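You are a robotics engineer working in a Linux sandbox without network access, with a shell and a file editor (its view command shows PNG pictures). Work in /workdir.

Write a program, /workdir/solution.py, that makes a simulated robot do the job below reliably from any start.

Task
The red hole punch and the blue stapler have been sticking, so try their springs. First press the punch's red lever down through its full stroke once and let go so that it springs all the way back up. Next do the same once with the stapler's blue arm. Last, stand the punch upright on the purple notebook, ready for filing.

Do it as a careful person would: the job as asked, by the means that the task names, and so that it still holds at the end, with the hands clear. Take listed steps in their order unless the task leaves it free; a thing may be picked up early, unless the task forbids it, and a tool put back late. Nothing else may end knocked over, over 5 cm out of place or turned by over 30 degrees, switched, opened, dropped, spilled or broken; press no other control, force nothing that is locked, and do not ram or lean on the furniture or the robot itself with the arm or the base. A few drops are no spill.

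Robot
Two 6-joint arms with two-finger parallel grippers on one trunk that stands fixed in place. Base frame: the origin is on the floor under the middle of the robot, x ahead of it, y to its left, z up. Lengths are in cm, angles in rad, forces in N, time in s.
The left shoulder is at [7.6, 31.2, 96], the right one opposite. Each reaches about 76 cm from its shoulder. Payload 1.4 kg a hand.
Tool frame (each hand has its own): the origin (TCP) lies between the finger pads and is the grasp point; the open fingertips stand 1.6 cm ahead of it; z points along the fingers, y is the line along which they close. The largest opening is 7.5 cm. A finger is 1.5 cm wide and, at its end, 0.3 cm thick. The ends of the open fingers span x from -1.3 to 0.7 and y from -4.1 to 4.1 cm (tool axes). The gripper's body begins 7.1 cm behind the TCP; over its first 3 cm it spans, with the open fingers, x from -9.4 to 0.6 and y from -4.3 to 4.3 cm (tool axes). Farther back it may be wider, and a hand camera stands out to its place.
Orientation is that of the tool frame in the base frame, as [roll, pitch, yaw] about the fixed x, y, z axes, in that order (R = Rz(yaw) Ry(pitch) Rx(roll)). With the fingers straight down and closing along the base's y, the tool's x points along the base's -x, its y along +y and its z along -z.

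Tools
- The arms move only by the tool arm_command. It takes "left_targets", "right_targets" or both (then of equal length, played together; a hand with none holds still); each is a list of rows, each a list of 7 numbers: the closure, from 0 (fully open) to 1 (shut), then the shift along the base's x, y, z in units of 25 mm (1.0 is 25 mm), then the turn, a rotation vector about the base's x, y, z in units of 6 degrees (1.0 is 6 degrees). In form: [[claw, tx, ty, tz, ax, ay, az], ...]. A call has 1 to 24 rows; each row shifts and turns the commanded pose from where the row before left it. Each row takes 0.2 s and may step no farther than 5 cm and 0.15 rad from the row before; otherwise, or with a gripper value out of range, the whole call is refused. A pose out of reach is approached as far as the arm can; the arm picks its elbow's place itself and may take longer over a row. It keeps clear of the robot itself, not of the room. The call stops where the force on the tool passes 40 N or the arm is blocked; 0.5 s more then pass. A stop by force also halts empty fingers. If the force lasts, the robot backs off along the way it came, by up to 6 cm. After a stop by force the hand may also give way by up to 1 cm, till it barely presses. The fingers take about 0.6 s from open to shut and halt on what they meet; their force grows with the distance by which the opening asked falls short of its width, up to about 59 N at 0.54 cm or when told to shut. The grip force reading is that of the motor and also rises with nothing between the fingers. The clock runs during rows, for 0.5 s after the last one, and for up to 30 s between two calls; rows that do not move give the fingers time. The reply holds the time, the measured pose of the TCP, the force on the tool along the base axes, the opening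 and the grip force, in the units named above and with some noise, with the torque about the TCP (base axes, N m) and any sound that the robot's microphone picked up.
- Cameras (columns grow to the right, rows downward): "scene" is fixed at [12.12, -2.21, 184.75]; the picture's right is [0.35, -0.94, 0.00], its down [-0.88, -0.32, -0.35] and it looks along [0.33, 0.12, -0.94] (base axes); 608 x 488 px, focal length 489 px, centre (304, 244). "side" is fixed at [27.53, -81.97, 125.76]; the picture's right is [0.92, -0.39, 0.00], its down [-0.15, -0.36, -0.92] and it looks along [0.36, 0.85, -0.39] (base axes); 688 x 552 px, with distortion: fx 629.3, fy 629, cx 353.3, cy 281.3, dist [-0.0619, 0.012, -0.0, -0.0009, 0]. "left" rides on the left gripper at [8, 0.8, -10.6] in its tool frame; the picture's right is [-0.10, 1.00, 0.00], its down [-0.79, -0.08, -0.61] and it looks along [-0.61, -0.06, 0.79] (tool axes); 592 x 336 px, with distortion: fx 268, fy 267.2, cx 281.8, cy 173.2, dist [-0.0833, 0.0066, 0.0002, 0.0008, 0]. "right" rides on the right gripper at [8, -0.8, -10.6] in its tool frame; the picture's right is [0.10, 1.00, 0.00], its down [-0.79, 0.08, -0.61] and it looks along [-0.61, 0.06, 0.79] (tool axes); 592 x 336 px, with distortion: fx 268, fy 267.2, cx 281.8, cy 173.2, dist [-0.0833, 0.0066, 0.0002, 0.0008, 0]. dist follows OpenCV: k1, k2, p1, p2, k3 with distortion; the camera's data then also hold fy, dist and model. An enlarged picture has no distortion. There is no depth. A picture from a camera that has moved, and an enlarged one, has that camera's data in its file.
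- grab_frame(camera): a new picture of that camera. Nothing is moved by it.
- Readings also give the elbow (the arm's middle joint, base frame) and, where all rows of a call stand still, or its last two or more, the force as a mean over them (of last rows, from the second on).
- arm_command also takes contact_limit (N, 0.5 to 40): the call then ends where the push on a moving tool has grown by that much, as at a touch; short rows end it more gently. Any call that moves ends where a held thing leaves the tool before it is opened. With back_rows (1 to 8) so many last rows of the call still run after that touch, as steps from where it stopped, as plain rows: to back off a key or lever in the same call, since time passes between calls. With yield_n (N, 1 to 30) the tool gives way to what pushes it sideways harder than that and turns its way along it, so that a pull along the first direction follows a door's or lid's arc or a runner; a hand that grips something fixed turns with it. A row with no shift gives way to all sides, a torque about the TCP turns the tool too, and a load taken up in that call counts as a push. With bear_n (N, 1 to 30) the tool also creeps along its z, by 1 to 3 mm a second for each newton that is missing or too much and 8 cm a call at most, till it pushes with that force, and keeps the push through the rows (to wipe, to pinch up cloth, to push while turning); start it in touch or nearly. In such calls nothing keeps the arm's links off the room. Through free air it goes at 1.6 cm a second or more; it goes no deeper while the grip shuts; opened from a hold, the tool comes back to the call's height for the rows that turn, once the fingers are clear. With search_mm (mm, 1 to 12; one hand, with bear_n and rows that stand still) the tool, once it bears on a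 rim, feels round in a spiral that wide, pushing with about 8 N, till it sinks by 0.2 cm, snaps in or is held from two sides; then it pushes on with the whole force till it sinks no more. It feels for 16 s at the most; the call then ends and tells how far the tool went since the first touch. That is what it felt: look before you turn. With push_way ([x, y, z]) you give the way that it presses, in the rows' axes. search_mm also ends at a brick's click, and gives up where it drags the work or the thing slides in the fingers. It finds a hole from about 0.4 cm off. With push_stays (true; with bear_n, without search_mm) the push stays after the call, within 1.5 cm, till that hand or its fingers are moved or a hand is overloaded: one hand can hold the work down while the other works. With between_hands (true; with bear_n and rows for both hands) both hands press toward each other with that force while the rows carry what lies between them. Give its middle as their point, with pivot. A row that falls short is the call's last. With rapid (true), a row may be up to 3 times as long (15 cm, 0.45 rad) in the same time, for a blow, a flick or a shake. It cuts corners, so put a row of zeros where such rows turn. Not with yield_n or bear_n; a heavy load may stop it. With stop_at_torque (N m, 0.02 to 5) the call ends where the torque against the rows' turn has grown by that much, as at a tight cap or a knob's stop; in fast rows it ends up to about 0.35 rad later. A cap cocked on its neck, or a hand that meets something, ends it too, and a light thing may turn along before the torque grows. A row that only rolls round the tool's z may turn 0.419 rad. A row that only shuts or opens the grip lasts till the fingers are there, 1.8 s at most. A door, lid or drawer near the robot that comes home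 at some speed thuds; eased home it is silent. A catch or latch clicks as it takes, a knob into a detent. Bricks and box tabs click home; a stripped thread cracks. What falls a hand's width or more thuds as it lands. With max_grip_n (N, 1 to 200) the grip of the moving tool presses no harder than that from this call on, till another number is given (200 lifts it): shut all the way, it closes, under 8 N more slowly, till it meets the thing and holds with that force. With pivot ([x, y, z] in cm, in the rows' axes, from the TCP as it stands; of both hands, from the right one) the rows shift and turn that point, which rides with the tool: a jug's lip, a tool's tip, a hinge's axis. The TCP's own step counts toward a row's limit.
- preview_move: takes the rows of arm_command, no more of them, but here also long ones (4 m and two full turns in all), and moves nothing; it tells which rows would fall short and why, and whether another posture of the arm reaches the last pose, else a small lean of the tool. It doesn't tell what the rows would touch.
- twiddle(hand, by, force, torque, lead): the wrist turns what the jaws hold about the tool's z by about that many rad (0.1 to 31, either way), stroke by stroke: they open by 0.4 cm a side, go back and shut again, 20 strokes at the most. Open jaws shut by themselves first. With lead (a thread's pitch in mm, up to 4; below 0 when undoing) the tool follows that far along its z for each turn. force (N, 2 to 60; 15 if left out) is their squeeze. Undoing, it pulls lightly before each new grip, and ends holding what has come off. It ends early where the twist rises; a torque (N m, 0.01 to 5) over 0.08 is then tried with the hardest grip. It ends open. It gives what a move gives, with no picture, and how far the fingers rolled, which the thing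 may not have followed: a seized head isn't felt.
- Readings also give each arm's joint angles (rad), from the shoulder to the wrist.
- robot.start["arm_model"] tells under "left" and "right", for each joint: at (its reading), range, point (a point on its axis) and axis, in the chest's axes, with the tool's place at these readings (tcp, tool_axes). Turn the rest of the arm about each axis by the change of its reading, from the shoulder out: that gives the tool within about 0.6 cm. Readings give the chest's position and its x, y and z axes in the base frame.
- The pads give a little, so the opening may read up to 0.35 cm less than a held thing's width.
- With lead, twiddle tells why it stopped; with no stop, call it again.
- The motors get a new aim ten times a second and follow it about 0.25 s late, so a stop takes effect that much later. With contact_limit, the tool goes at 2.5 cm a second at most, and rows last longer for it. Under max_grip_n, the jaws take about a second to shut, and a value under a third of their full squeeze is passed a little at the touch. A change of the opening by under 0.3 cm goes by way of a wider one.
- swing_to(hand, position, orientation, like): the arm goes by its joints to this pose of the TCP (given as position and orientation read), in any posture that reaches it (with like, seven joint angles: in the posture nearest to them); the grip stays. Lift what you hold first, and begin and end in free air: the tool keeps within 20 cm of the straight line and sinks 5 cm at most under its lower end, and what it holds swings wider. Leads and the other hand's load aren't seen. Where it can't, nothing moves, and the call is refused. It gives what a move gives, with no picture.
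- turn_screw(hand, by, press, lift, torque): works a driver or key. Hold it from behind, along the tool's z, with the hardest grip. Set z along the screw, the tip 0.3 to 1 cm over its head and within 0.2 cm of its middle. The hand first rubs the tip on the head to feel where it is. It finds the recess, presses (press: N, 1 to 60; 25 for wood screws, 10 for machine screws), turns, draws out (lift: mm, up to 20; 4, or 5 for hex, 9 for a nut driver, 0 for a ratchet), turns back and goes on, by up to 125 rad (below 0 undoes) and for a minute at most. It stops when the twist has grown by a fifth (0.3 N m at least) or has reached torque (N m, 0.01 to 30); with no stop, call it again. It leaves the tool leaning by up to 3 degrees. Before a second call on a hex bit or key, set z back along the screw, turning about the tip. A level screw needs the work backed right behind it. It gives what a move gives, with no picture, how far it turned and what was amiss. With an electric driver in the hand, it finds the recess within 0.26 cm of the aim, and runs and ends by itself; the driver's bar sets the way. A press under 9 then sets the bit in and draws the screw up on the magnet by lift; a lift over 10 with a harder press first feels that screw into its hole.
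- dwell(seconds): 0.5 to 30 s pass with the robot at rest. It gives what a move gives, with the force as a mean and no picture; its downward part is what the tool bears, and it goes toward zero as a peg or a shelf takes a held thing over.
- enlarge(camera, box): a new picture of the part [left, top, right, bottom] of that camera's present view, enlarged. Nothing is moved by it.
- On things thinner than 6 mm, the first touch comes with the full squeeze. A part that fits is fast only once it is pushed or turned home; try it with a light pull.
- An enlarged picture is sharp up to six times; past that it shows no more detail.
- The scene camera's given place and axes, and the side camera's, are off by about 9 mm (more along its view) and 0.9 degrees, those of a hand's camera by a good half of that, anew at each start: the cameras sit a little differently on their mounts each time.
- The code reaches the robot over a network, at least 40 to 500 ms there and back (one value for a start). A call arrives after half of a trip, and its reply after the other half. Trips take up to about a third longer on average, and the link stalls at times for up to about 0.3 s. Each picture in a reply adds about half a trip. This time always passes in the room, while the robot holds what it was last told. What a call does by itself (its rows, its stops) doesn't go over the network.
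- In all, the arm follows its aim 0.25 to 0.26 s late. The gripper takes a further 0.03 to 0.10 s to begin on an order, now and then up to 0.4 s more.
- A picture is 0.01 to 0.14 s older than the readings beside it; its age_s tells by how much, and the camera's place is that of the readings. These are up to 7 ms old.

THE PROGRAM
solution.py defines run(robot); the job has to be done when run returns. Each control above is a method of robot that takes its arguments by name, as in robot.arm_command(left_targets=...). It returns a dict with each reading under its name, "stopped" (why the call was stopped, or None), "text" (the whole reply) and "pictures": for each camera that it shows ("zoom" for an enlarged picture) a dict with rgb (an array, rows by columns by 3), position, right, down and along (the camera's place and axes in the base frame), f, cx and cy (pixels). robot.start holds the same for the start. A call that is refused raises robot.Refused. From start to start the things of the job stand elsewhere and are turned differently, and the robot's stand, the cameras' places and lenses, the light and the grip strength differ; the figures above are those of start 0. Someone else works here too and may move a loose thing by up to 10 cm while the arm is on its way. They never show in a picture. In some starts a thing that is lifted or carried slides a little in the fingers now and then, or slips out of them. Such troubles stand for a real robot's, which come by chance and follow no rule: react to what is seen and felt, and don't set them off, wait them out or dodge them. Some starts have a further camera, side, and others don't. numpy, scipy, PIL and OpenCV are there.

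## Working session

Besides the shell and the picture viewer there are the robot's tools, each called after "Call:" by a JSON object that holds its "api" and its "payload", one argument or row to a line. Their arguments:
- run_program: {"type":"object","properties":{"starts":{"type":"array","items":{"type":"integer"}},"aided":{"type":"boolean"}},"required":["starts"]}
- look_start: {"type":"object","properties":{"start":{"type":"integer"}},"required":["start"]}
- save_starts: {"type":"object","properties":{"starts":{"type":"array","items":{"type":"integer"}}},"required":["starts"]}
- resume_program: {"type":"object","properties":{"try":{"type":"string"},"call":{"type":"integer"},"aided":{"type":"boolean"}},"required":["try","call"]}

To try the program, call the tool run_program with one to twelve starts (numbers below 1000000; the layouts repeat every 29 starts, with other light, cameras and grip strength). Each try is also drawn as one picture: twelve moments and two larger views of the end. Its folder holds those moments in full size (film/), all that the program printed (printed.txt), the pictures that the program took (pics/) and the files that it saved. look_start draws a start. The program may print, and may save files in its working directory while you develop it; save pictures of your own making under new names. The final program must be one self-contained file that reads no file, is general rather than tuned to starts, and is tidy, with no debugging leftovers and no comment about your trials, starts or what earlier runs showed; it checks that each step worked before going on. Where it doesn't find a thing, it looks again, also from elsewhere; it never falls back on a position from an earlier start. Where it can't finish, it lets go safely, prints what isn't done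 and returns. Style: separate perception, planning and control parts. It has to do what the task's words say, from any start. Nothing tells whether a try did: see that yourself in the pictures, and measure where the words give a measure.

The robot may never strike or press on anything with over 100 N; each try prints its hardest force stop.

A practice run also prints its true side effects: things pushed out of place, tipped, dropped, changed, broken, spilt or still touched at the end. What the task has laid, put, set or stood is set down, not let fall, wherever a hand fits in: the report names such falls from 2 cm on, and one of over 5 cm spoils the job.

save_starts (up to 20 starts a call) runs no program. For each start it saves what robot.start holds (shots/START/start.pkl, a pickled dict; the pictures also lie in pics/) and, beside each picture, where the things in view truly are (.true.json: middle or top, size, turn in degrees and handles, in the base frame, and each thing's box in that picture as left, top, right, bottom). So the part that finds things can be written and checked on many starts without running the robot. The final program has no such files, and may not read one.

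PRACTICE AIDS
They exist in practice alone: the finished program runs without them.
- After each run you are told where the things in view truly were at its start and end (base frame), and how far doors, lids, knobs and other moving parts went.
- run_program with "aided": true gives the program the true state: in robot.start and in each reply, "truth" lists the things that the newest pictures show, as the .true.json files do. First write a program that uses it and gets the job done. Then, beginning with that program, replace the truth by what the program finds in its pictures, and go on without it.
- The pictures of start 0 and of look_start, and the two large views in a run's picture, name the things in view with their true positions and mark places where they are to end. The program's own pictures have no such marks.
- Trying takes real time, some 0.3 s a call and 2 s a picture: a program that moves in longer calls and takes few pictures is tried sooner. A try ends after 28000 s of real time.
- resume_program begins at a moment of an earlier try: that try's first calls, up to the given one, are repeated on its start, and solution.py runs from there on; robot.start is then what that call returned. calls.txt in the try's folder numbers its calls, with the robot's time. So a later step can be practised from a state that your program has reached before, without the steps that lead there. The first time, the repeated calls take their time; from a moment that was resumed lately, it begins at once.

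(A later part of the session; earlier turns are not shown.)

```bash
cd /workdir && md5sum solution.py dev/final_v11.py && ls runs | tail -30 && wc -l src/*.py
```

```text
ac7dc81de040b85fcb3b511dd24bdc5f  solution.py
ac7dc81de040b85fcb3b511dd24bdc5f  dev/final_v11.py
042_start305
042_start310
042_start311
043_start292
044_start292
045_start292
046_start319
046_start320
046_start321
046_start323
046_start324
046_start326
046_start329
046_start331
046_start335
046_start336
046_start339
046_start340
047_start22
047_start23
047_start24
047_start25
047_start26
047_start27
047_start28
047_start349
047_start350
047_start355
047_start358
047_start360
  192 src/a_head.py
  370 src/b_perception.py
  471 src/c_planning.py
  244 src/d_control.py
  316 src/e_task.py
 1593 total
```

```bash
cd /workdir && ls runs/047_start26 runs/047_start26/film && cat runs/047_start26/printed.txt && cat runs/047_start26/calls.txt | cut -c1-220
```

```text
runs/047_start26:
calls.txt
film
film.png
pics
printed.txt
solution.py

runs/047_start26/film:
00_0s.png
01_13s.png
02_24s.png
03_43s.png
04_57s.png
05_67s.png
06_83s.png
07_94s.png
08_112s.png
09_135s.png
10_152s.png
11_162s.png
Trying again: the left arm stopped: stopped in row 1 (left hand): the force on the tool passed its limit at 40 N (the readings are from after the stop); the commanded pose is now the measured one
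Done.
1 1.9 s swing_to
2 3.4 s swing_to
3 4.9 s arm_command
4 5.8 s swing_to
5 7.2 s swing_to
6 7.3 s grab_frame
7 7.5 s enlarge
8 12.7 s swing_to
9 13.6 s swing_to
10 13.7 s grab_frame
11 18.4 s arm_command
12 19.8 s arm_command
13 19.9 s grab_frame
14 21.5 s arm_command
15 22.7 s arm_command
16 23.8 s arm_command
17 25.0 s arm_command
18 25.1 s grab_frame
19 26.4 s arm_command
20 27.1 s arm_command
21 27.9 s arm_command
22 28.7 s arm_command
23 29.4 s arm_command
24 30.2 s arm_command
25 31.0 s arm_command
26 31.9 s arm_command
27 32.6 s arm_command
28 32.7 s grab_frame
29 36.2 s arm_command
30 37.5 s arm_command
31 40.0 s arm_command
32 40.1 s grab_frame
33 42.9 s arm_command
34 43.8 s swing_to
35 45.2 s swing_to
36 45.3 s grab_frame
37 48.2 s enlarge
38 51.5 s swing_to
39 52.4 s swing_to
40 52.5 s grab_frame
41 55.5 s arm_command
42 56.6 s arm_command
43 56.7 s grab_frame
44 58.1 s arm_command
45 59.3 s arm_command
46 60.5 s arm_command
47 61.7 s arm_command
48 61.7 s grab_frame
49 62.9 s arm_command
50 63.9 s arm_command
51 65.1 s arm_command
52 66.5 s arm_command
53 67.4 s swing_to
54 69.0 s swing_to
55 71.4 s arm_command
56 71.5 s grab_frame
57 73.7 s enlarge
58 77.2 s swing_to
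59 78.1 s swing_to
60 78.2 s grab_frame
61 81.7 s arm_command
62 82.9 s arm_command
63 82.9 s grab_frame
64 84.5 s arm_command
65 85.7 s arm_command
66 86.9 s arm_command
67 88.0 s arm_command
68 89.2 s arm_command
69 89.3 s grab_frame
70 90.6 s arm_command
71 91.4 s arm_command
72 92.2 s arm_command
73 92.9 s arm_command
74 93.7 s arm_command
75 94.5 s arm_command
76 94.5 s grab_frame
77 97.0 s arm_command
78 98.2 s arm_command
79 100.2 s arm_command
80 100.3 s grab_frame
81 102.1 s arm_command
82 103.0 s swing_to
83 104.6 s swing_to
84 104.7 s grab_frame
85 104.9 s enlarge
86 111.8 s swing_to
87 112.7 s swing_to
88 112.8 s grab_frame
89 118.2 s arm_command
90 119.5 s arm_command
91 119.6 s grab_frame
92 121.1 s arm_command
93 121.3 s grab_frame
94 122.9 s arm_command
95 124.8 s arm_command
96 126.3 s arm_command
97 127.5 s arm_command
98 129.5 s arm_command
99 130.4 s arm_command
100 135.2 s arm_command
101 135.3 s grab_frame
102 137.8 s arm_command
103 138.9 s arm_command
104 140.1 s arm_command
105 141.3 s arm_command
106 142.5 s arm_command
107 143.6 s arm_command
108 144.8 s arm_command
109 146.0 s arm_command
110 147.2 s arm_command
111 148.5 s arm_command
112 152.1 s arm_command
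113 153.0 s arm_command
114 153.8 s arm_command
115 155.7 s arm_command
116 157.1 s arm_command
117 158.0 s swing_to
118 160.0 s swing_to
119 161.4 s arm_command
120 161.4 s grab_frame
121 161.6 s enlarge
```

View /workdir/runs/047_start26/film.png

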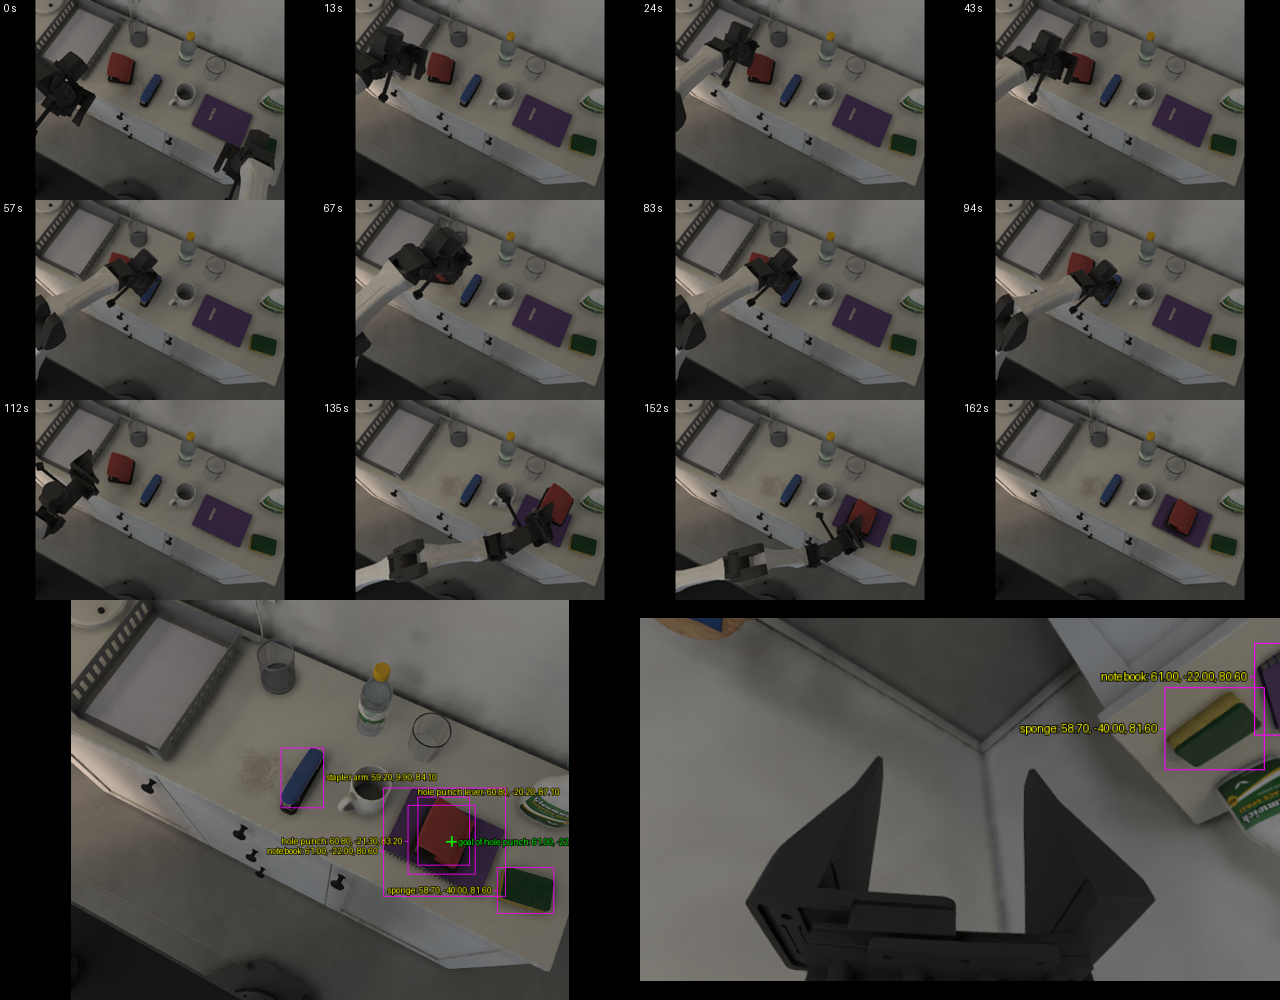

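```bash
cd /workdir && cat src/a_head.py src/d_control.py
```

```text
"""Press the hole punch and the stapler once each, then stand the punch on the notebook.

Lengths are in cm, angles in rad, forces in N. A pose is a 4 x 4 matrix in the base frame.
A thing's own frame has its origin under its middle and z up; where it has a lever,
y points from the pressed end to the hinge.
"""
from collections import namedtuple
from contextlib import suppress
from copy import copy
from dataclasses import dataclass, field, replace
from functools import cached_property, lru_cache, partial
from itertools import accumulate, product
from operator import attrgetter, itemgetter

import cv2
import numpy as np
from scipy import ndimage
from scipy.optimize import least_squares
from scipy.spatial import ConvexHull
from scipy.spatial.transform import Rotation

X, Y, Z = np.eye(3)
DEG = np.pi / 180


class Setback(Exception):
    """A step did not go as planned; it may be tried anew after a fresh look."""


class GiveUp(Exception):
    """The job cannot be finished."""


# ============================================================================ geometry

def unit(vector):
    return np.asarray(vector, float) / np.linalg.norm(vector)


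def turn(axis, angle):
    """Rotation matrix about a unit axis; a stack of them for an array of angles."""
    return turn_by(np.multiply.outer(angle, axis))


def turn_by(vector):
    return Rotation.from_rotvec(vector).as_matrix()


def pose(rotation=np.eye(3), position=(0, 0, 0)):
    matrix = np.eye(4)
    matrix[:3, :3], matrix[:3, 3] = rotation, position
    return matrix


def shifted(matrix, shift):
    return pose(position=shift) @ matrix


def turn_about(rotation, point):
    return pose(rotation, point - rotation @ point)


def yaw_of(matrix):
    return np.arctan2(matrix[1, 0], matrix[0, 0])


def apply(matrix, points):
    """Points moved by a pose, or by each pose of a stack."""
    moved = np.asarray(points, float) @ np.swapaxes(matrix[..., :3, :3], -1, -2)
    return moved + (matrix[..., None, :3, 3] if matrix.ndim > 2 else matrix[:3, 3])


def gap(start, end):
    """Shift and rotation vector that lead from one pose to another."""
    return end[:3, 3] - start[:3, 3], Rotation.from_matrix(end[:3, :3] @ start[:3, :3].T).as_rotvec()


def wrap(angle):
    return (angle + np.pi) % (2 * np.pi) - np.pi


def grid(xs, ys, zs):
    return np.array(list(product(xs, ys, zs)), float)


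# ============================================================================ shapes

@dataclass(frozen=True, eq=False)
class Shape:
    """A thing as convex pieces: coloured and fixed, coloured and hinged, black, and mirroring."""
    name: str
    hue: float
    size: tuple
    body: list
    lever: list = field(default_factory=list)
    black: list = field(default_factory=list)
    chrome: list = field(default_factory=list)
    pivot: np.ndarray = None
    stroke: float = 0.0
    buttons: np.ndarray = None
    press_force: float = 0.0

    def swing(self, angle):
        """Motion of the lever when it is pressed by this angle."""
        return turn_about(turn(X, angle), self.pivot) if self.lever else np.eye(4)

    def coloured(self, angle):
        swing = self.swing(angle)
        return self.body + [apply(swing, piece) for piece in self.lever]


def slab(half_x, ys, zs, radius, bevel):
    """A box with rounded upright corners and a bevelled top."""
    levels = ((zs[0], radius), (zs[1] - bevel, radius), (zs[1], radius - bevel))
    return np.array([[sx * (half_x - radius + r * np.cos(a)), y + sy * (r * np.sin(a) - radius), z]
                     for sx in (-1, 1) for sy, y in zip((-1, 1), ys)
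                     for a in np.linspace(0, np.pi / 2, 4) for z, r in levels])


def section(y, half_width, bottom, top, crown):
    """Cross-section of a lever with a flat underside and an arched top."""
    return np.array([[u * half_width, y, top - crown * u * u] for u in (-1, -0.6, 0, 0.6, 1)]
                    + [[-half_width, y, bottom], [half_width, y, bottom]])


PUNCH_SECTIONS = [section(*row, 0.22) for row in (
    (2.85, 5.33, 3.70, 4.25), (1.15, 5.33, 4.80, 5.40), (-0.70, 5.33, 5.65, 6.28),
    (-2.40, 5.33, 6.20, 6.85), (-4.00, 5.33, 6.52, 7.18), (-4.80, 4.90, 6.65, 7.25))]
STAPLER_SECTIONS = [section(*row) for row in (
    (-6.85, 0.70, 4.45, 5.35, 0.4), (-6.35, 1.52, 4.40, 5.68, 0.7), (-4.50, 1.72, 4.30, 5.80, 0.7),
    (-1.00, 1.78, 4.10, 5.68, 0.7), (3.00, 1.76, 3.80, 5.00, 0.7), (6.70, 1.65, 3.25, 4.02, 0.6),
    (7.20, 1.00, 3.15, 3.50, 0.3))]

PUNCH = Shape("hole punch", hue=2, size=(11.5, 10.5, 7.3),
              body=[slab(5.12, (0, 4.35), (1.7, 3.8), 0.35, 0.3)],
              lever=[np.vstack(PUNCH_SECTIONS[k:k + 3]) for k in range(4)],
              black=[slab(5.7, (-5.2, 5.2), (0, 1.7), 0.9, 0.2)],
              chrome=[grid((-5.1, 5.1), (-3.85, -3.3), (1.7, 1.9))],
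              pivot=np.array([0, 2.85, 3.4]), stroke=16 * DEG,
              buttons=grid((0, -2.5, 2.5), [-3.2], [7.0]), press_force=17)
STAPLER = Shape("stapler", hue=221, size=(3.8, 15.0, 5.9), body=[],
                lever=[np.vstack(STAPLER_SECTIONS)],
                black=[slab(1.9, (-7.5, 7.5), (0, 0.55), 1.2, 0.2), slab(1.5, (3.8, 7.0), (0, 3.2), 0.3, 0.1)],
                pivot=np.array([0, 5.9, 2.4]), stroke=9 * DEG,
                buttons=grid([0], [-4.0], [5.8]), press_force=11)
NOTEBOOK = Shape("notebook", hue=266, size=(15.0, 21.0, 1.3),
                 body=[grid((-7.4, 7.4), (-10.5, 10.5), (1.1, 1.3))])
THINGS = (PUNCH, STAPLER, NOTEBOOK)
PUNCH_PINS = grid((-4.5, 4.5), (-0.7, 0), (1.7, 5.0))
PUNCH_BOX = grid(np.linspace(-5.6, 5.6, 5), np.linspace(-5.1, 5.1, 5), (0, 7))
PUNCH_MIDDLE = np.array([0, 0, 3.5])

FULL_OPENING = 7.5
FINGERTIP = np.array([0, 0, 1.6])
FINGER_PROFILE = np.array([(-7.1, -9.0, 2.9), (-5.7, -9.0, 2.9), (-4.4, -6.6, 2.3),
                           (-2.4, -3.9, 1.3), (0.0, -1.8, 0.6), (1.6, -0.7, 0.3)])
RAIL = grid(np.linspace(-9.4, 0.6, 5), np.linspace(-4.3, 4.3, 3), (-10.1, -7.1))


def finger_points(opening, side, steps=8):
    """Points on one finger in the tool frame; the profile gives z, far x and thickness."""
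    points = []
    for z in np.linspace(-7.1, 1.6, steps):
        far, thickness = (np.interp(z, FINGER_PROFILE[:, 0], FINGER_PROFILE[:, k]) for k in (1, 2))
        points.append(grid(np.linspace(far, 0.7, steps // 2),
                           side * (opening / 2 + np.array([0, thickness])), [z]))
    return np.vstack(points)


@dataclass(frozen=True, eq=False)
class Thing:
    """A shape where it was seen. Skew is how a hand was found turned from its reading."""
    shape: Shape
    position: np.ndarray
    yaw: float
    angle: float = 0.0
    skew: np.ndarray = field(default_factory=lambda: np.zeros(3))
    match: float = 0.0
    cost: float = np.inf

    @property
    def pose(self):
        return pose(turn(Z, self.yaw), self.position)

    def footprint(self, margin=0.0, steps=2):
        xs, ys = (np.linspace(-1, 1, steps) * (side / 2 + margin) for side in self.shape.size[:2])
        return apply(self.pose, grid(xs, ys, [0]))

    def covers(self, points, margin=0.0):
        """Which of these points lie over the thing's footprint."""
        local = np.abs(apply(np.linalg.inv(self.pose), points)[..., :2])
        return (local <= np.array(self.shape.size[:2]) / 2 + margin).all(-1)


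# ============================================================================ control

ROW_SHIFT, ROW_TURN, MOST_ROWS = 2.5, 6 * DEG, 24
SAFE_HEIGHT = TOP_HEIGHT + 15
HELD_WIDTHS = (0.3, 1.6)
BLOCKED_FORCE = 28.0
FULL_SQUEEZE, WEDGE_SQUEEZE = 200, 15


def after_rows(start, rows):
    """Where these rows of arm_command lead from a pose."""
    rotation = start[:3, :3]
    for row in rows:
        rotation = turn_by(row[4:] * ROW_TURN) @ rotation
    return pose(rotation, start[:3, 3] + rows[:, 1:4].sum(0) * ROW_SHIFT)


class Rig:
    """The robot and its newest readings."""

    def __init__(self, robot):
        self.robot, self.readings = robot, dict(robot.start)

    def call(self, control, **arguments):
        try:
            reply = getattr(self.robot, control)(**arguments)
        except self.robot.Refused as refusal:
            raise Setback(f"{control} was refused: {refusal}") from None
        self.readings.update(reply)
        for side in SIDES:
            if f"{side}_mean force" in reply:
                self.readings[f"{side}_wrist_force"] = reply[f"{side}_mean force"]
        return reply

    def picture(self, camera):
        return self.call("grab_frame", camera=camera)["pictures"][camera]

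    def enlarged(self, camera, view, point, radius):
        """A closer picture of what lies round a point of this view."""
        size = np.array(view.hidden.shape[::-1])
        half = radius * view.pixels_per_cm(point)
        middle = np.clip(view.project(point), half, size - half)
        box = np.r_[middle - half, middle + half].round().astype(int).tolist()
        return self.call("enlarge", camera=camera, box=box)["pictures"]["zoom"]


class Arm:
    """One arm with its gripper and camera. Its joints are soft, so moves go by the readings."""

    def __init__(self, rig, side):
        self.rig, self.side = rig, side
        self.kinematics = Kinematics(rig.readings, side)
        self.command = self.pose
        self.closure = 0.0
        self.own_skew = np.zeros(3)
        self.mount = np.zeros(3)
        self.open_views = [View(rig.readings["pictures"][side], self.pose, FULL_OPENING)]
        self.parked = False

    def reading(self, name):
        return np.array(self.rig.readings[f"{self.side}_{name}"])

    @property
    def pose(self):
        return pose(Rotation.from_euler("xyz", self.reading("orientation")).as_matrix(), self.reading("position"))

    @property
    def skew(self):
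        """How the hand was last seen to be turned from its reading; this turns along with the hand."""
        return self.pose[:3, :3] @ self.own_skew

    @skew.setter
    def skew(self, skew):
        self.own_skew = skew @ self.pose[:3, :3]

    @property
    def tip(self):
        return apply(self.pose, FINGERTIP)

    @property
    def opening(self):
        return float(self.reading("gripper_width"))

    @property
    def force(self):
        return self.reading("wrist_force")

    @property
    def holds(self):
        return self.closure == 1 and HELD_WIDTHS[0] < self.opening < HELD_WIDTHS[1]

    def look(self):
        """A view from the hand's camera; open fingers in it also tell how the camera is mounted."""
        picture = self.rig.picture(self.side)
        if self.opening > FULL_OPENING - 0.1:
            self.open_views.append(View(picture, self.pose, FULL_OPENING))
            mount = mount_shift(self.open_views)
            self.mount = self.mount if mount is None else mount
        return View(picture, self.pose, self.opening, self.mount)

    def rows(self, shift, rotation=np.zeros(3), pace=3.0):
        count = int(np.ceil(max(np.linalg.norm(shift) / pace, np.linalg.norm(rotation) / 0.14, 1)))
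        return [[self.closure, *(shift / count / ROW_SHIFT), *(rotation / count / ROW_TURN)]] * count

    def play(self, rows, **options):
        """Play the rows, and tell whether all were played: an arm that stalls under little force leaves the rest.

        A stall resets the command to where the hand then is, and a load drags the hand on down from there.
        """
        self.parked = False
        for targets in np.split(np.array(rows, float), range(len(rows) - MOST_ROWS, 0, -MOST_ROWS)[::-1]):
            expected = after_rows(self.pose, targets)
            stopped = self.rig.call("arm_command", **{f"{self.side}_targets": targets.tolist()}, **options)["stopped"]
            self.command = self.pose if stopped else after_rows(self.command, targets)
            if stopped and "blocked" in stopped and np.linalg.norm(self.force) < BLOCKED_FORCE:
                self.command = expected if self.holds else self.pose
                return False
            if stopped:
                raise Setback(f"the {self.side} arm stopped: {stopped}")
        return True

    def trace(self, stations, pace):
        return self.play([row for leg in zip(stations, stations[1:]) for row in self.rows(*gap(*leg), pace)])

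    def steer(self, commands, pace=3.0):
        """Lead the command itself through these poses, whatever the readings are."""
        return self.trace([self.command, *commands], pace)

    def nudge(self, shift, pace=3.0):
        """Shift the command, and rest long enough for a steady force reading."""
        self.play(self.rows(np.asarray(shift, float), pace=pace) + self.rows(np.zeros(3)) * 2)

    def corrected(self, goal):
        """The reading at which the hand truly has this pose."""
        return goal @ pose(turn_by(-self.own_skew))

    def follow(self, goals, pace=3.0):
        """Lead the hand from where it is through these poses."""
        return self.trace([self.pose, *map(self.corrected, goals)], pace)

    def move(self, goal, within=0.35, pace=3.0):
        """Go straight to a pose, and make up for what friction and sag leave over, as far as a load allows."""
        for _ in range(6):
            if not self.follow([goal], pace) and self.holds:
                return
            shift, rotation = gap(self.pose, self.corrected(goal))
            if np.linalg.norm(shift) < within and np.linalg.norm(rotation) < within / 8:
                return
            if np.linalg.norm(self.force) > BLOCKED_FORCE:
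                break
        if np.linalg.norm(shift) > within + 1.0:
            raise Setback(f"the {self.side} hand did not get where it was sent")

    def swing(self, goal):
        """Go by the joints to a pose in free air. The hand dips on such a way, so over the top it first goes high."""
        self.parked, self.skew = False, np.zeros(3)
        above = [self.kinematics.lifted(end) for end in (self.pose, goal) if end[0, 3] > WORK_AREA[0, 0]]
        for station in [*above, goal]:
            angles = self.kinematics.solve(station[None])[0][0]
            stopped = self.rig.call("swing_to", hand=self.side, position=station[:3, 3].tolist(),
                                    orientation=Rotation.from_matrix(station[:3, :3]).as_euler("xyz").tolist(),
                                    like=np.insert(angles, 2, 0).tolist())["stopped"]
            self.command = self.pose if stopped else station
            if stopped:
                raise Setback(f"the {self.side} arm stopped: {stopped}")

    def set_opening(self, opening, stages=1, squeeze=FULL_SQUEEZE):
        rows = []
        for self.closure in np.linspace(self.closure, 1 - opening / FULL_OPENING, stages + 1)[1:]:
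            rows += self.rows(np.zeros(3))
        self.play(rows + self.rows(np.zeros(3)) * 2, max_grip_n=squeeze)

    def open_on_way(self, goal, opening):
        """Go slowly to a pose, opening the fingers bit by bit."""
        rows = np.array(self.rows(*gap(self.command, self.corrected(goal)), pace=0.7))
        rows[:, 0] = np.linspace(1 - self.opening / FULL_OPENING, 1 - opening / FULL_OPENING, len(rows))
        self.closure = rows[-1, 0]
        self.play(rows)

    def rise(self, height):
        """Go straight up to at least this height, however hard the hand was pressing."""
        for _ in range(4):
            missing = height - self.pose[2, 3]
            if missing > 0:
                self.nudge((missing + 1.5 + max(self.pose[2, 3] - self.command[2, 3], 0)) * Z)

    def park(self, back=0.0):
        """Take the hand out of the way, and out of the scene camera's view of the top."""
        if not self.parked or back:
            self.rise(SAFE_HEIGHT)
            place = np.array([22 - back, np.sign(self.kinematics.points[0, 1]) * (52 + back), TOP_HEIGHT + 23])
            self.swing(pose(pointing(self.kinematics.bearing(place), 75 * DEG), place))
            if self.closure:
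                self.set_opening(FULL_OPENING)
            self.parked = True

    def touch(self, point):
        """Creep down till the fingertips are about to meet this point, keeping right above it."""
        for _ in range(14):
            miss = point - self.tip
            if miss[2] > -0.9:
                return
            aiming = np.linalg.norm(miss[:2]) > 0.2 - 0.2 * miss[2]
            self.nudge([*np.clip(0.7 * miss[:2], -0.8, 0.8), -0.2 if aiming else -0.8])
            if self.force[2] > 7:
                break
        raise Setback(f"the {self.side} hand met something on its way down")

    def bear_down(self, least, most):
        """Push down harder and harder till the fingertips stand still under the full force, yielding at each step."""
        rotation, force = self.pose[:3, :3], least
        for _ in range(30):
            before = self.tip
            if not self.steer([self.kinematics.pushing(pose(rotation, before - rotation @ FINGERTIP), force)]):
                raise Setback(f"the {self.side} arm stalled in its push")
            yield
            sunk = before[2] - self.tip[2]
            if force >= most and sunk < 0.12:
                return
            force = min(force + (2.5 if sunk < 0.3 else 1.0), most)

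    def lower(self):
        """Lower what the hand holds till something takes its weight, and ease the arm."""
        sinking, stalls = False, 0
        for _ in range(35):
            before = self.pose[2, 3]
            self.nudge(-0.8 * Z)
            stalls = stalls + 1 if before - self.pose[2, 3] < 0.3 else 0
            sinking |= before - self.pose[2, 3] > 0.55
            if stalls > 1 and sinking or stalls and self.command[2, 3] < self.pose[2, 3] - 0.5:
                break
        self.steer([shifted(self.pose, -0.3 * Z)], pace=1.0)

    def let_go(self, opening):
        """Open slowly, keep the fingers level with what they held, and draw them back off it."""
        rest, self.skew = shifted(self.pose, -0.3 * Z), np.zeros(3)
        self.set_opening(opening, stages=5)
        with suppress(Setback):
            self.move(rest, within=0.45, pace=1.0)
        back = -rest[:3, 2]
        back[2] = max(back[2], 0.25)
        self.follow([shifted(rest, 4.5 * back), shifted(rest, STANDOFF * back + 2 * Z)], pace=1.5)
```

```bash
cd /workdir && cat src/e_task.py
```

```text
# ============================================================================ the job

ATTEMPTS = 6
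LOAD_DROOP = 0.7


def required(plan, failure):
    """The plan; a setback if there is none."""
    if plan is None:
        raise Setback(failure)
    return plan


class Job:
    """The steps of the job, each with its looks before and its checks after."""

    def __init__(self, robot):
        self.rig = Rig(robot)
        self.arms = {side: Arm(self.rig, side) for side in SIDES}
        self.fixed_cameras = [name for name in ("scene", "side") if name in robot.start["pictures"]]
        self.grasps = lever_grasps()
        self.offsets = []
        self.facings = {STAPLER: -np.pi / 2}  # its ends look alike from above: first try the nearer one
        self.scene = None
        self.setbacks = 0
        self.dice = np.random.default_rng(0)

    # ---------------------------------------------------------------- looking

    def park(self, back=0.0):
        for arm in self.arms.values():
            arm.park(back)

    def viewpoints(self):
        """Views of the top, as (fixed camera or None, view), from one place after another."""
        for back in (0.0, 8.0):
            self.park(back)
            for camera in self.fixed_cameras:
                yield camera, View(self.rig.picture(camera))
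        for arm in self.arms.values():
            arm.swing(pose(pointing(0, 65 * DEG), (36, 0.6 * arm.kinematics.points[0, 1], TOP_HEIGHT + 22)))
            view = arm.look()
            arm.park()
            yield None, view

    def survey(self, focus):
        """Find the three things afresh, the one in focus from an enlarged picture."""
        found, overview = {}, None
        for camera, view in self.viewpoints():
            overview = view if camera == "scene" else overview
            for shape in (shape for shape in THINGS if shape not in found):
                clear = view.without(found[PUNCH]) if shape is NOTEBOOK and PUNCH in found else view
                rough = spot(clear, shape)
                if rough is None:
                    continue
                if camera and shape is focus:
                    clear = View(self.rig.enlarged(camera, view, rough.position + 3 * Z, 14))
                thing = locate(clear, rough, self.facings.get(shape))
                if thing.match > GOOD_MATCH and np.linalg.norm(thing.skew) < MOST_SKEW:
                    found[shape] = thing
            if len(found) == len(THINGS):
                self.scene = Scene(overview, list(found.values()), camera_offset(self.offsets))
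                return self.scene
        raise GiveUp("cannot find the " + " or the ".join(shape.name for shape in THINGS if shape not in found))

    @staticmethod
    def confirm(arm, found, expected, tolerance):
        """Accept what a hand's camera shows of a thing; a setback if it is not about where expected."""
        if found.match < FAIR_MATCH:
            raise Setback(f"the {found.shape.name} is not to be seen where it was")
        shift, turned = found.position - expected.position, wrap(found.yaw - expected.yaw)
        if np.linalg.norm(shift[:2]) > tolerance or abs(turned) > 15 * DEG:
            raise Setback(f"the {found.shape.name} does not stand as it did")
        arm.skew = found.skew
        return found

    def first_sight(self, arm, shape):
        """The first close look at a thing, which settles its facing and tells how far off the scene camera is."""
        thing = self.scene[shape]
        found = min(Outline(arm.look(), shape, thing.position).fit_each_way(thing, FIRST_DOUBT), key=by_cost)
        if found.match > GOOD_MATCH:
            self.facings[shape] = found.yaw
            self.offsets.append((found.position - self.scene.things[shape].position) * (1, 1, 0))
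        return self.confirm(arm, found, thing, MOST_OFFSET)

    def sight(self, arm, thing):
        """A further close look at a thing."""
        found = Outline(arm.look(), thing.shape, thing.position).fit(replace(thing, skew=arm.skew), CLOSE_DOUBT)
        return self.confirm(arm, found, thing, tolerance=2.0)

    @property
    def planner(self):
        """A planner for the present scene; the more setbacks a step has met, the more its choices vary."""
        kinematics = {side: arm.kinematics for side, arm in self.arms.items()}
        whim = partial(self.dice.uniform, 0, 1.5 * max(self.setbacks - 1, 0))
        return Planner(kinematics, self.grasps, self.scene, whim)

    # ---------------------------------------------------------------- pressing

    def lever_share(self, arm, thing):
        """How much of its stroke the lever is seen to be down."""
        outline, stroke = Outline(arm.look(), thing.shape, thing.position), thing.shape.stroke
        fits = [outline.fit(replace(thing, angle=angle, skew=arm.skew), CLOSE_DOUBT._replace(lever=stroke / 3))
                for angle in (0, stroke)]
        return min(fits, key=by_cost).angle / stroke

    def stroke(self, arm, thing, bottom):
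        """Push the lever to its stop. A push that may have got there is never given a second time."""
        shape, arrived = thing.shape, False
        try:
            for least, most in ((4, shape.press_force), (shape.press_force, shape.press_force + 6)):
                for _ in arm.bear_down(least, most):
                    off = arm.tip - bottom
                    if off[2] < -1.3 or np.linalg.norm(off[:2]) > 2.2:
                        raise Setback(f"the fingers came off the {shape.name}")
                    arrived |= off[2] < 0.4 and arm.force[2] > 0.6 * shape.press_force
                if self.lever_share(arm, thing) > 0.75:
                    return
            raise Setback(f"the {shape.name} did not give way")
        except Setback:
            if not arrived:
                raise

    def press(self, shape):
        """Press a lever through its stroke once, and let go."""
        thing = self.survey(shape)[shape]
        cost, press = self.planner.press(shape)
        awkward = shape is PUNCH and cost * (1 + self.setbacks / 2) > AWKWARD_PRESS_COST
        if awkward and (move := self.planner.transfer(nearer=True)[1]):
            self.carry(move)
            raise Setback("the punch had to be brought nearer")
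        arm = self.arms[required(press, f"cannot reach the {shape.name}").side]
        arm.swing(lookout(thing, press.rotation))
        thing = self.first_sight(arm, shape)
        arm.set_opening(0)
        ready = press.hand(press.top(thing) + 3.5 * Z)
        arm.move(ready, within=1.2)
        thing = self.sight(arm, thing)
        try:
            arm.touch(press.top(thing))
            if np.linalg.norm((press.top(self.sight(arm, thing)) - arm.tip)[:2]) > 1.3:
                raise Setback(f"the fingers are not on the right spot of the {shape.name}")
            self.stroke(arm, thing, press.bottom(thing))
        finally:
            with suppress(Setback):
                arm.steer([arm.corrected(shifted(ready, 1.5 * Z))], pace=2.0)
        with suppress(Setback):
            arm.move(lookout(thing, press.rotation), within=2.0)
            arm.set_opening(FULL_OPENING)
        if all(self.lever_share(arm, thing) > 0.5 for _ in range(3)):
            raise GiveUp(f"the {shape.name} does not spring back")

    # ---------------------------------------------------------------- moving the punch

    def approach(self, arm, grasp):
        """Bring the open fingers to just before the lever's edge, by sight."""
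        arm.swing(self.scene[PUNCH].pose @ grasp.hover)
        punch = self.first_sight(arm, PUNCH)
        arm.set_opening(grasp.opening)
        for distance, within in ((STANDOFF, 0.8), (3.8, 0.4)):
            arm.move(punch.pose @ grasp.backed(distance), within)
            punch = self.sight(arm, punch)
        return punch

    @staticmethod
    def check_hold(arm):
        if not arm.holds:
            raise Setback("the punch is not in the fingers")

    def pick_up(self, arm, grasp, place):
        """Pinch the lever and raise the punch off the top. A light pinch lets a wedged lever turn flat first."""
        entry, raised = place @ grasp.entry, place @ grasp.raised
        arm.move(entry, pace=1.2)
        arm.set_opening(0, *((1, WEDGE_SQUEEZE) if grasp.wedged else (3, FULL_SQUEEZE)))
        if arm.opening > HELD_WIDTHS[0]:
            arm.steer([shifted(arm.command, gap(entry, raised)[0] + LOAD_SAG * Z)], pace=1.0 if grasp.wedged else 1.5)
            arm.set_opening(0)
        self.check_hold(arm)

    def travel(self, arm, way):
        """Take the punch along these hand poses without a pause, for it could sag onto something in one."""
        for _ in range(3):
            nearest = np.argmin(np.linalg.norm((way - arm.pose)[:, :2, 3], axis=1))
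            if nearest == len(way) - 1 or arm.follow(way[nearest:], pace=3.5):
                break
        self.check_hold(arm)
        if np.linalg.norm((way[-1] - arm.pose)[:2, 3]) > 5:
            raise Setback(f"the {arm.side} hand did not get where it was sent")

    @staticmethod
    def measure_hold(arm, view, grasp):
        """The held punch in the hand's view, and the grasp as it now is."""
        load = find_held(view, arm.pose @ np.linalg.inv(grasp.held))
        if load.match > GOOD_MATCH:
            seen = view.pose @ np.linalg.inv(view.skewed(load.skew)) @ load.pose
            grasp = replace(grasp, held=np.linalg.inv(seen) @ arm.pose)
        return load, grasp

    def set_down(self, arm, grasp, goal, droop):
        """From above the goal, see how the punch hangs and where the notebook is, and set the punch down.

        Droop is how far the hand is below its reading: to its camera, everything seems that much higher.
        """
        carry_height = arm.pose[2, 3]
        for _ in range(3):
            view, known = arm.look(), self.scene[NOTEBOOK]
            load, held = self.measure_hold(arm, view, grasp)
            expected = replace(known, position=known.position + droop * Z, skew=arm.skew)
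            book = find_near(view.without(load), expected) if known.covers(goal[:3, 3]) else None
            if book is None:
                break
            shift, droop = (book.position - known.position) * (1, 1, 0), book.position[2] - known.position[2]
            if np.linalg.norm(shift) < 3.0:
                arm.skew, goal = book.skew, shifted(goal, shift)
                break
            self.scene[NOTEBOOK] = replace(book, position=known.position + shift)
            goal = required(self.planner.best_place(arm.side, grasp)[1], "cannot reach the notebook")
            above = goal @ grasp.held
            arm.move(shifted(above, (carry_height - above[2, 3]) * Z), within=1.0, pace=2.0)
        arm.move(shifted(goal @ held.held, (5.0 + droop) * Z), within=1.0, pace=2.0)
        self.check_hold(arm)
        arm.lower()

    @staticmethod
    def lay_back(arm, grasp, place):
        """Lower the punch as it hangs; if it is tilted, give way as it rocks down onto its base at this place."""
        touchdown = grasp.touchdown(place) @ grasp.raised
        with suppress(Setback):
            arm.move(shifted(touchdown, 3 * Z), within=1.0, pace=2.0)
        arm.lower()
        miss = gap(touchdown, arm.pose)[0]
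        if grasp.wedged and np.linalg.norm(miss) < 6:
            arm.open_on_way(shifted(place @ grasp.entry, miss * (1, 1, 0)), grasp.opening)

    def carry(self, move):
        """Pinch the lever, lift the punch, take it along its way and set it down; if that fails, put it back."""
        arm, grasp = self.arms[move.side], move.grasp
        place = self.approach(arm, grasp).pose
        offset = place[:3, 3] - self.scene[PUNCH].position
        way = shifted(move.way, max(offset[2], 0) * Z)
        way[0] = place @ np.linalg.inv(self.scene[PUNCH].pose) @ move.way[0]
        opening = grasp.opening
        try:
            self.pick_up(arm, grasp, place)
            arm.move(way[0], within=1.0, pace=2.0)
            self.travel(arm, way)
            if grasp.lays_askew(move.goal):
                self.lay_back(arm, grasp, shifted(move.goal, offset))
            else:
                self.set_down(arm, grasp, move.goal, droop=offset[2] + LOAD_DROOP)
                opening = RELEASE_OPENING
        except Exception:
            if arm.holds:
                with suppress(Setback):
                    self.travel(arm, way[::-1])
                self.lay_back(arm, grasp, place)
            raise
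        finally:
            arm.let_go(opening)
            self.facings.pop(PUNCH, None)

    def shove(self, move):
        """Slide the punch over the top with the shut fingers, and draw them back."""
        arm, punch = self.arms[move.side], self.scene[PUNCH]
        arm.swing(lookout(punch, (punch.pose @ move.touch)[:3, :3]))
        punch = self.first_sight(arm, PUNCH)
        arm.set_opening(0)
        arm.move(shifted(punch.pose @ move.backed(SHOVE_STANDOFF), 2 * Z), within=0.8)
        place = self.sight(arm, punch).pose
        try:
            arm.move(place @ move.backed(1.0), pace=1.5)
            arm.follow(place @ [move.touch, move.end], pace=1.0)
        finally:
            self.facings.pop(PUNCH, None)
            arm.follow([shifted(arm.pose, gap(place @ move.touch, place @ move.backed(STANDOFF))[0])], pace=1.5)

    def shelved(self):
        """Whether the punch stands on the notebook."""
        scene = self.survey(PUNCH)
        return scene[NOTEBOOK].covers(scene[PUNCH].footprint(-0.6), margin=1.0).all()

    def shelve(self):
        """Bring the punch onto the notebook, in as many moves as its place and facing call for."""
        for _ in range(ATTEMPTS):
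            if self.shelved():
                return
            move = required(self.planner.next_move(), "cannot get at the punch")
            (self.shove if isinstance(move, Shove) else self.carry)(move)
        raise Setback("the punch is not on the notebook yet")

    def persist(self, step, *arguments):
        """Do a step, trying anew after each setback."""
        for self.setbacks in range(ATTEMPTS):
            try:
                return step(*arguments)
            except Setback as setback:
                if self.setbacks == ATTEMPTS - 1:
                    raise GiveUp(str(setback)) from None
                print(f"Trying again: {setback}")


def run(robot):
    job = Job(robot)
    steps = [("press the punch's lever", job.press, PUNCH), ("press the stapler's arm", job.press, STAPLER),
             ("stand the punch on the notebook", job.shelve)]
    for index, (_, *step) in enumerate(steps):
        try:
            job.persist(*step)
        except Exception as reason:
            with suppress(Setback):
                job.park()
            print(f"Not done ({reason}): " + "; ".join(name for name, *_ in steps[index:]))
            return
    print("Done.")
```

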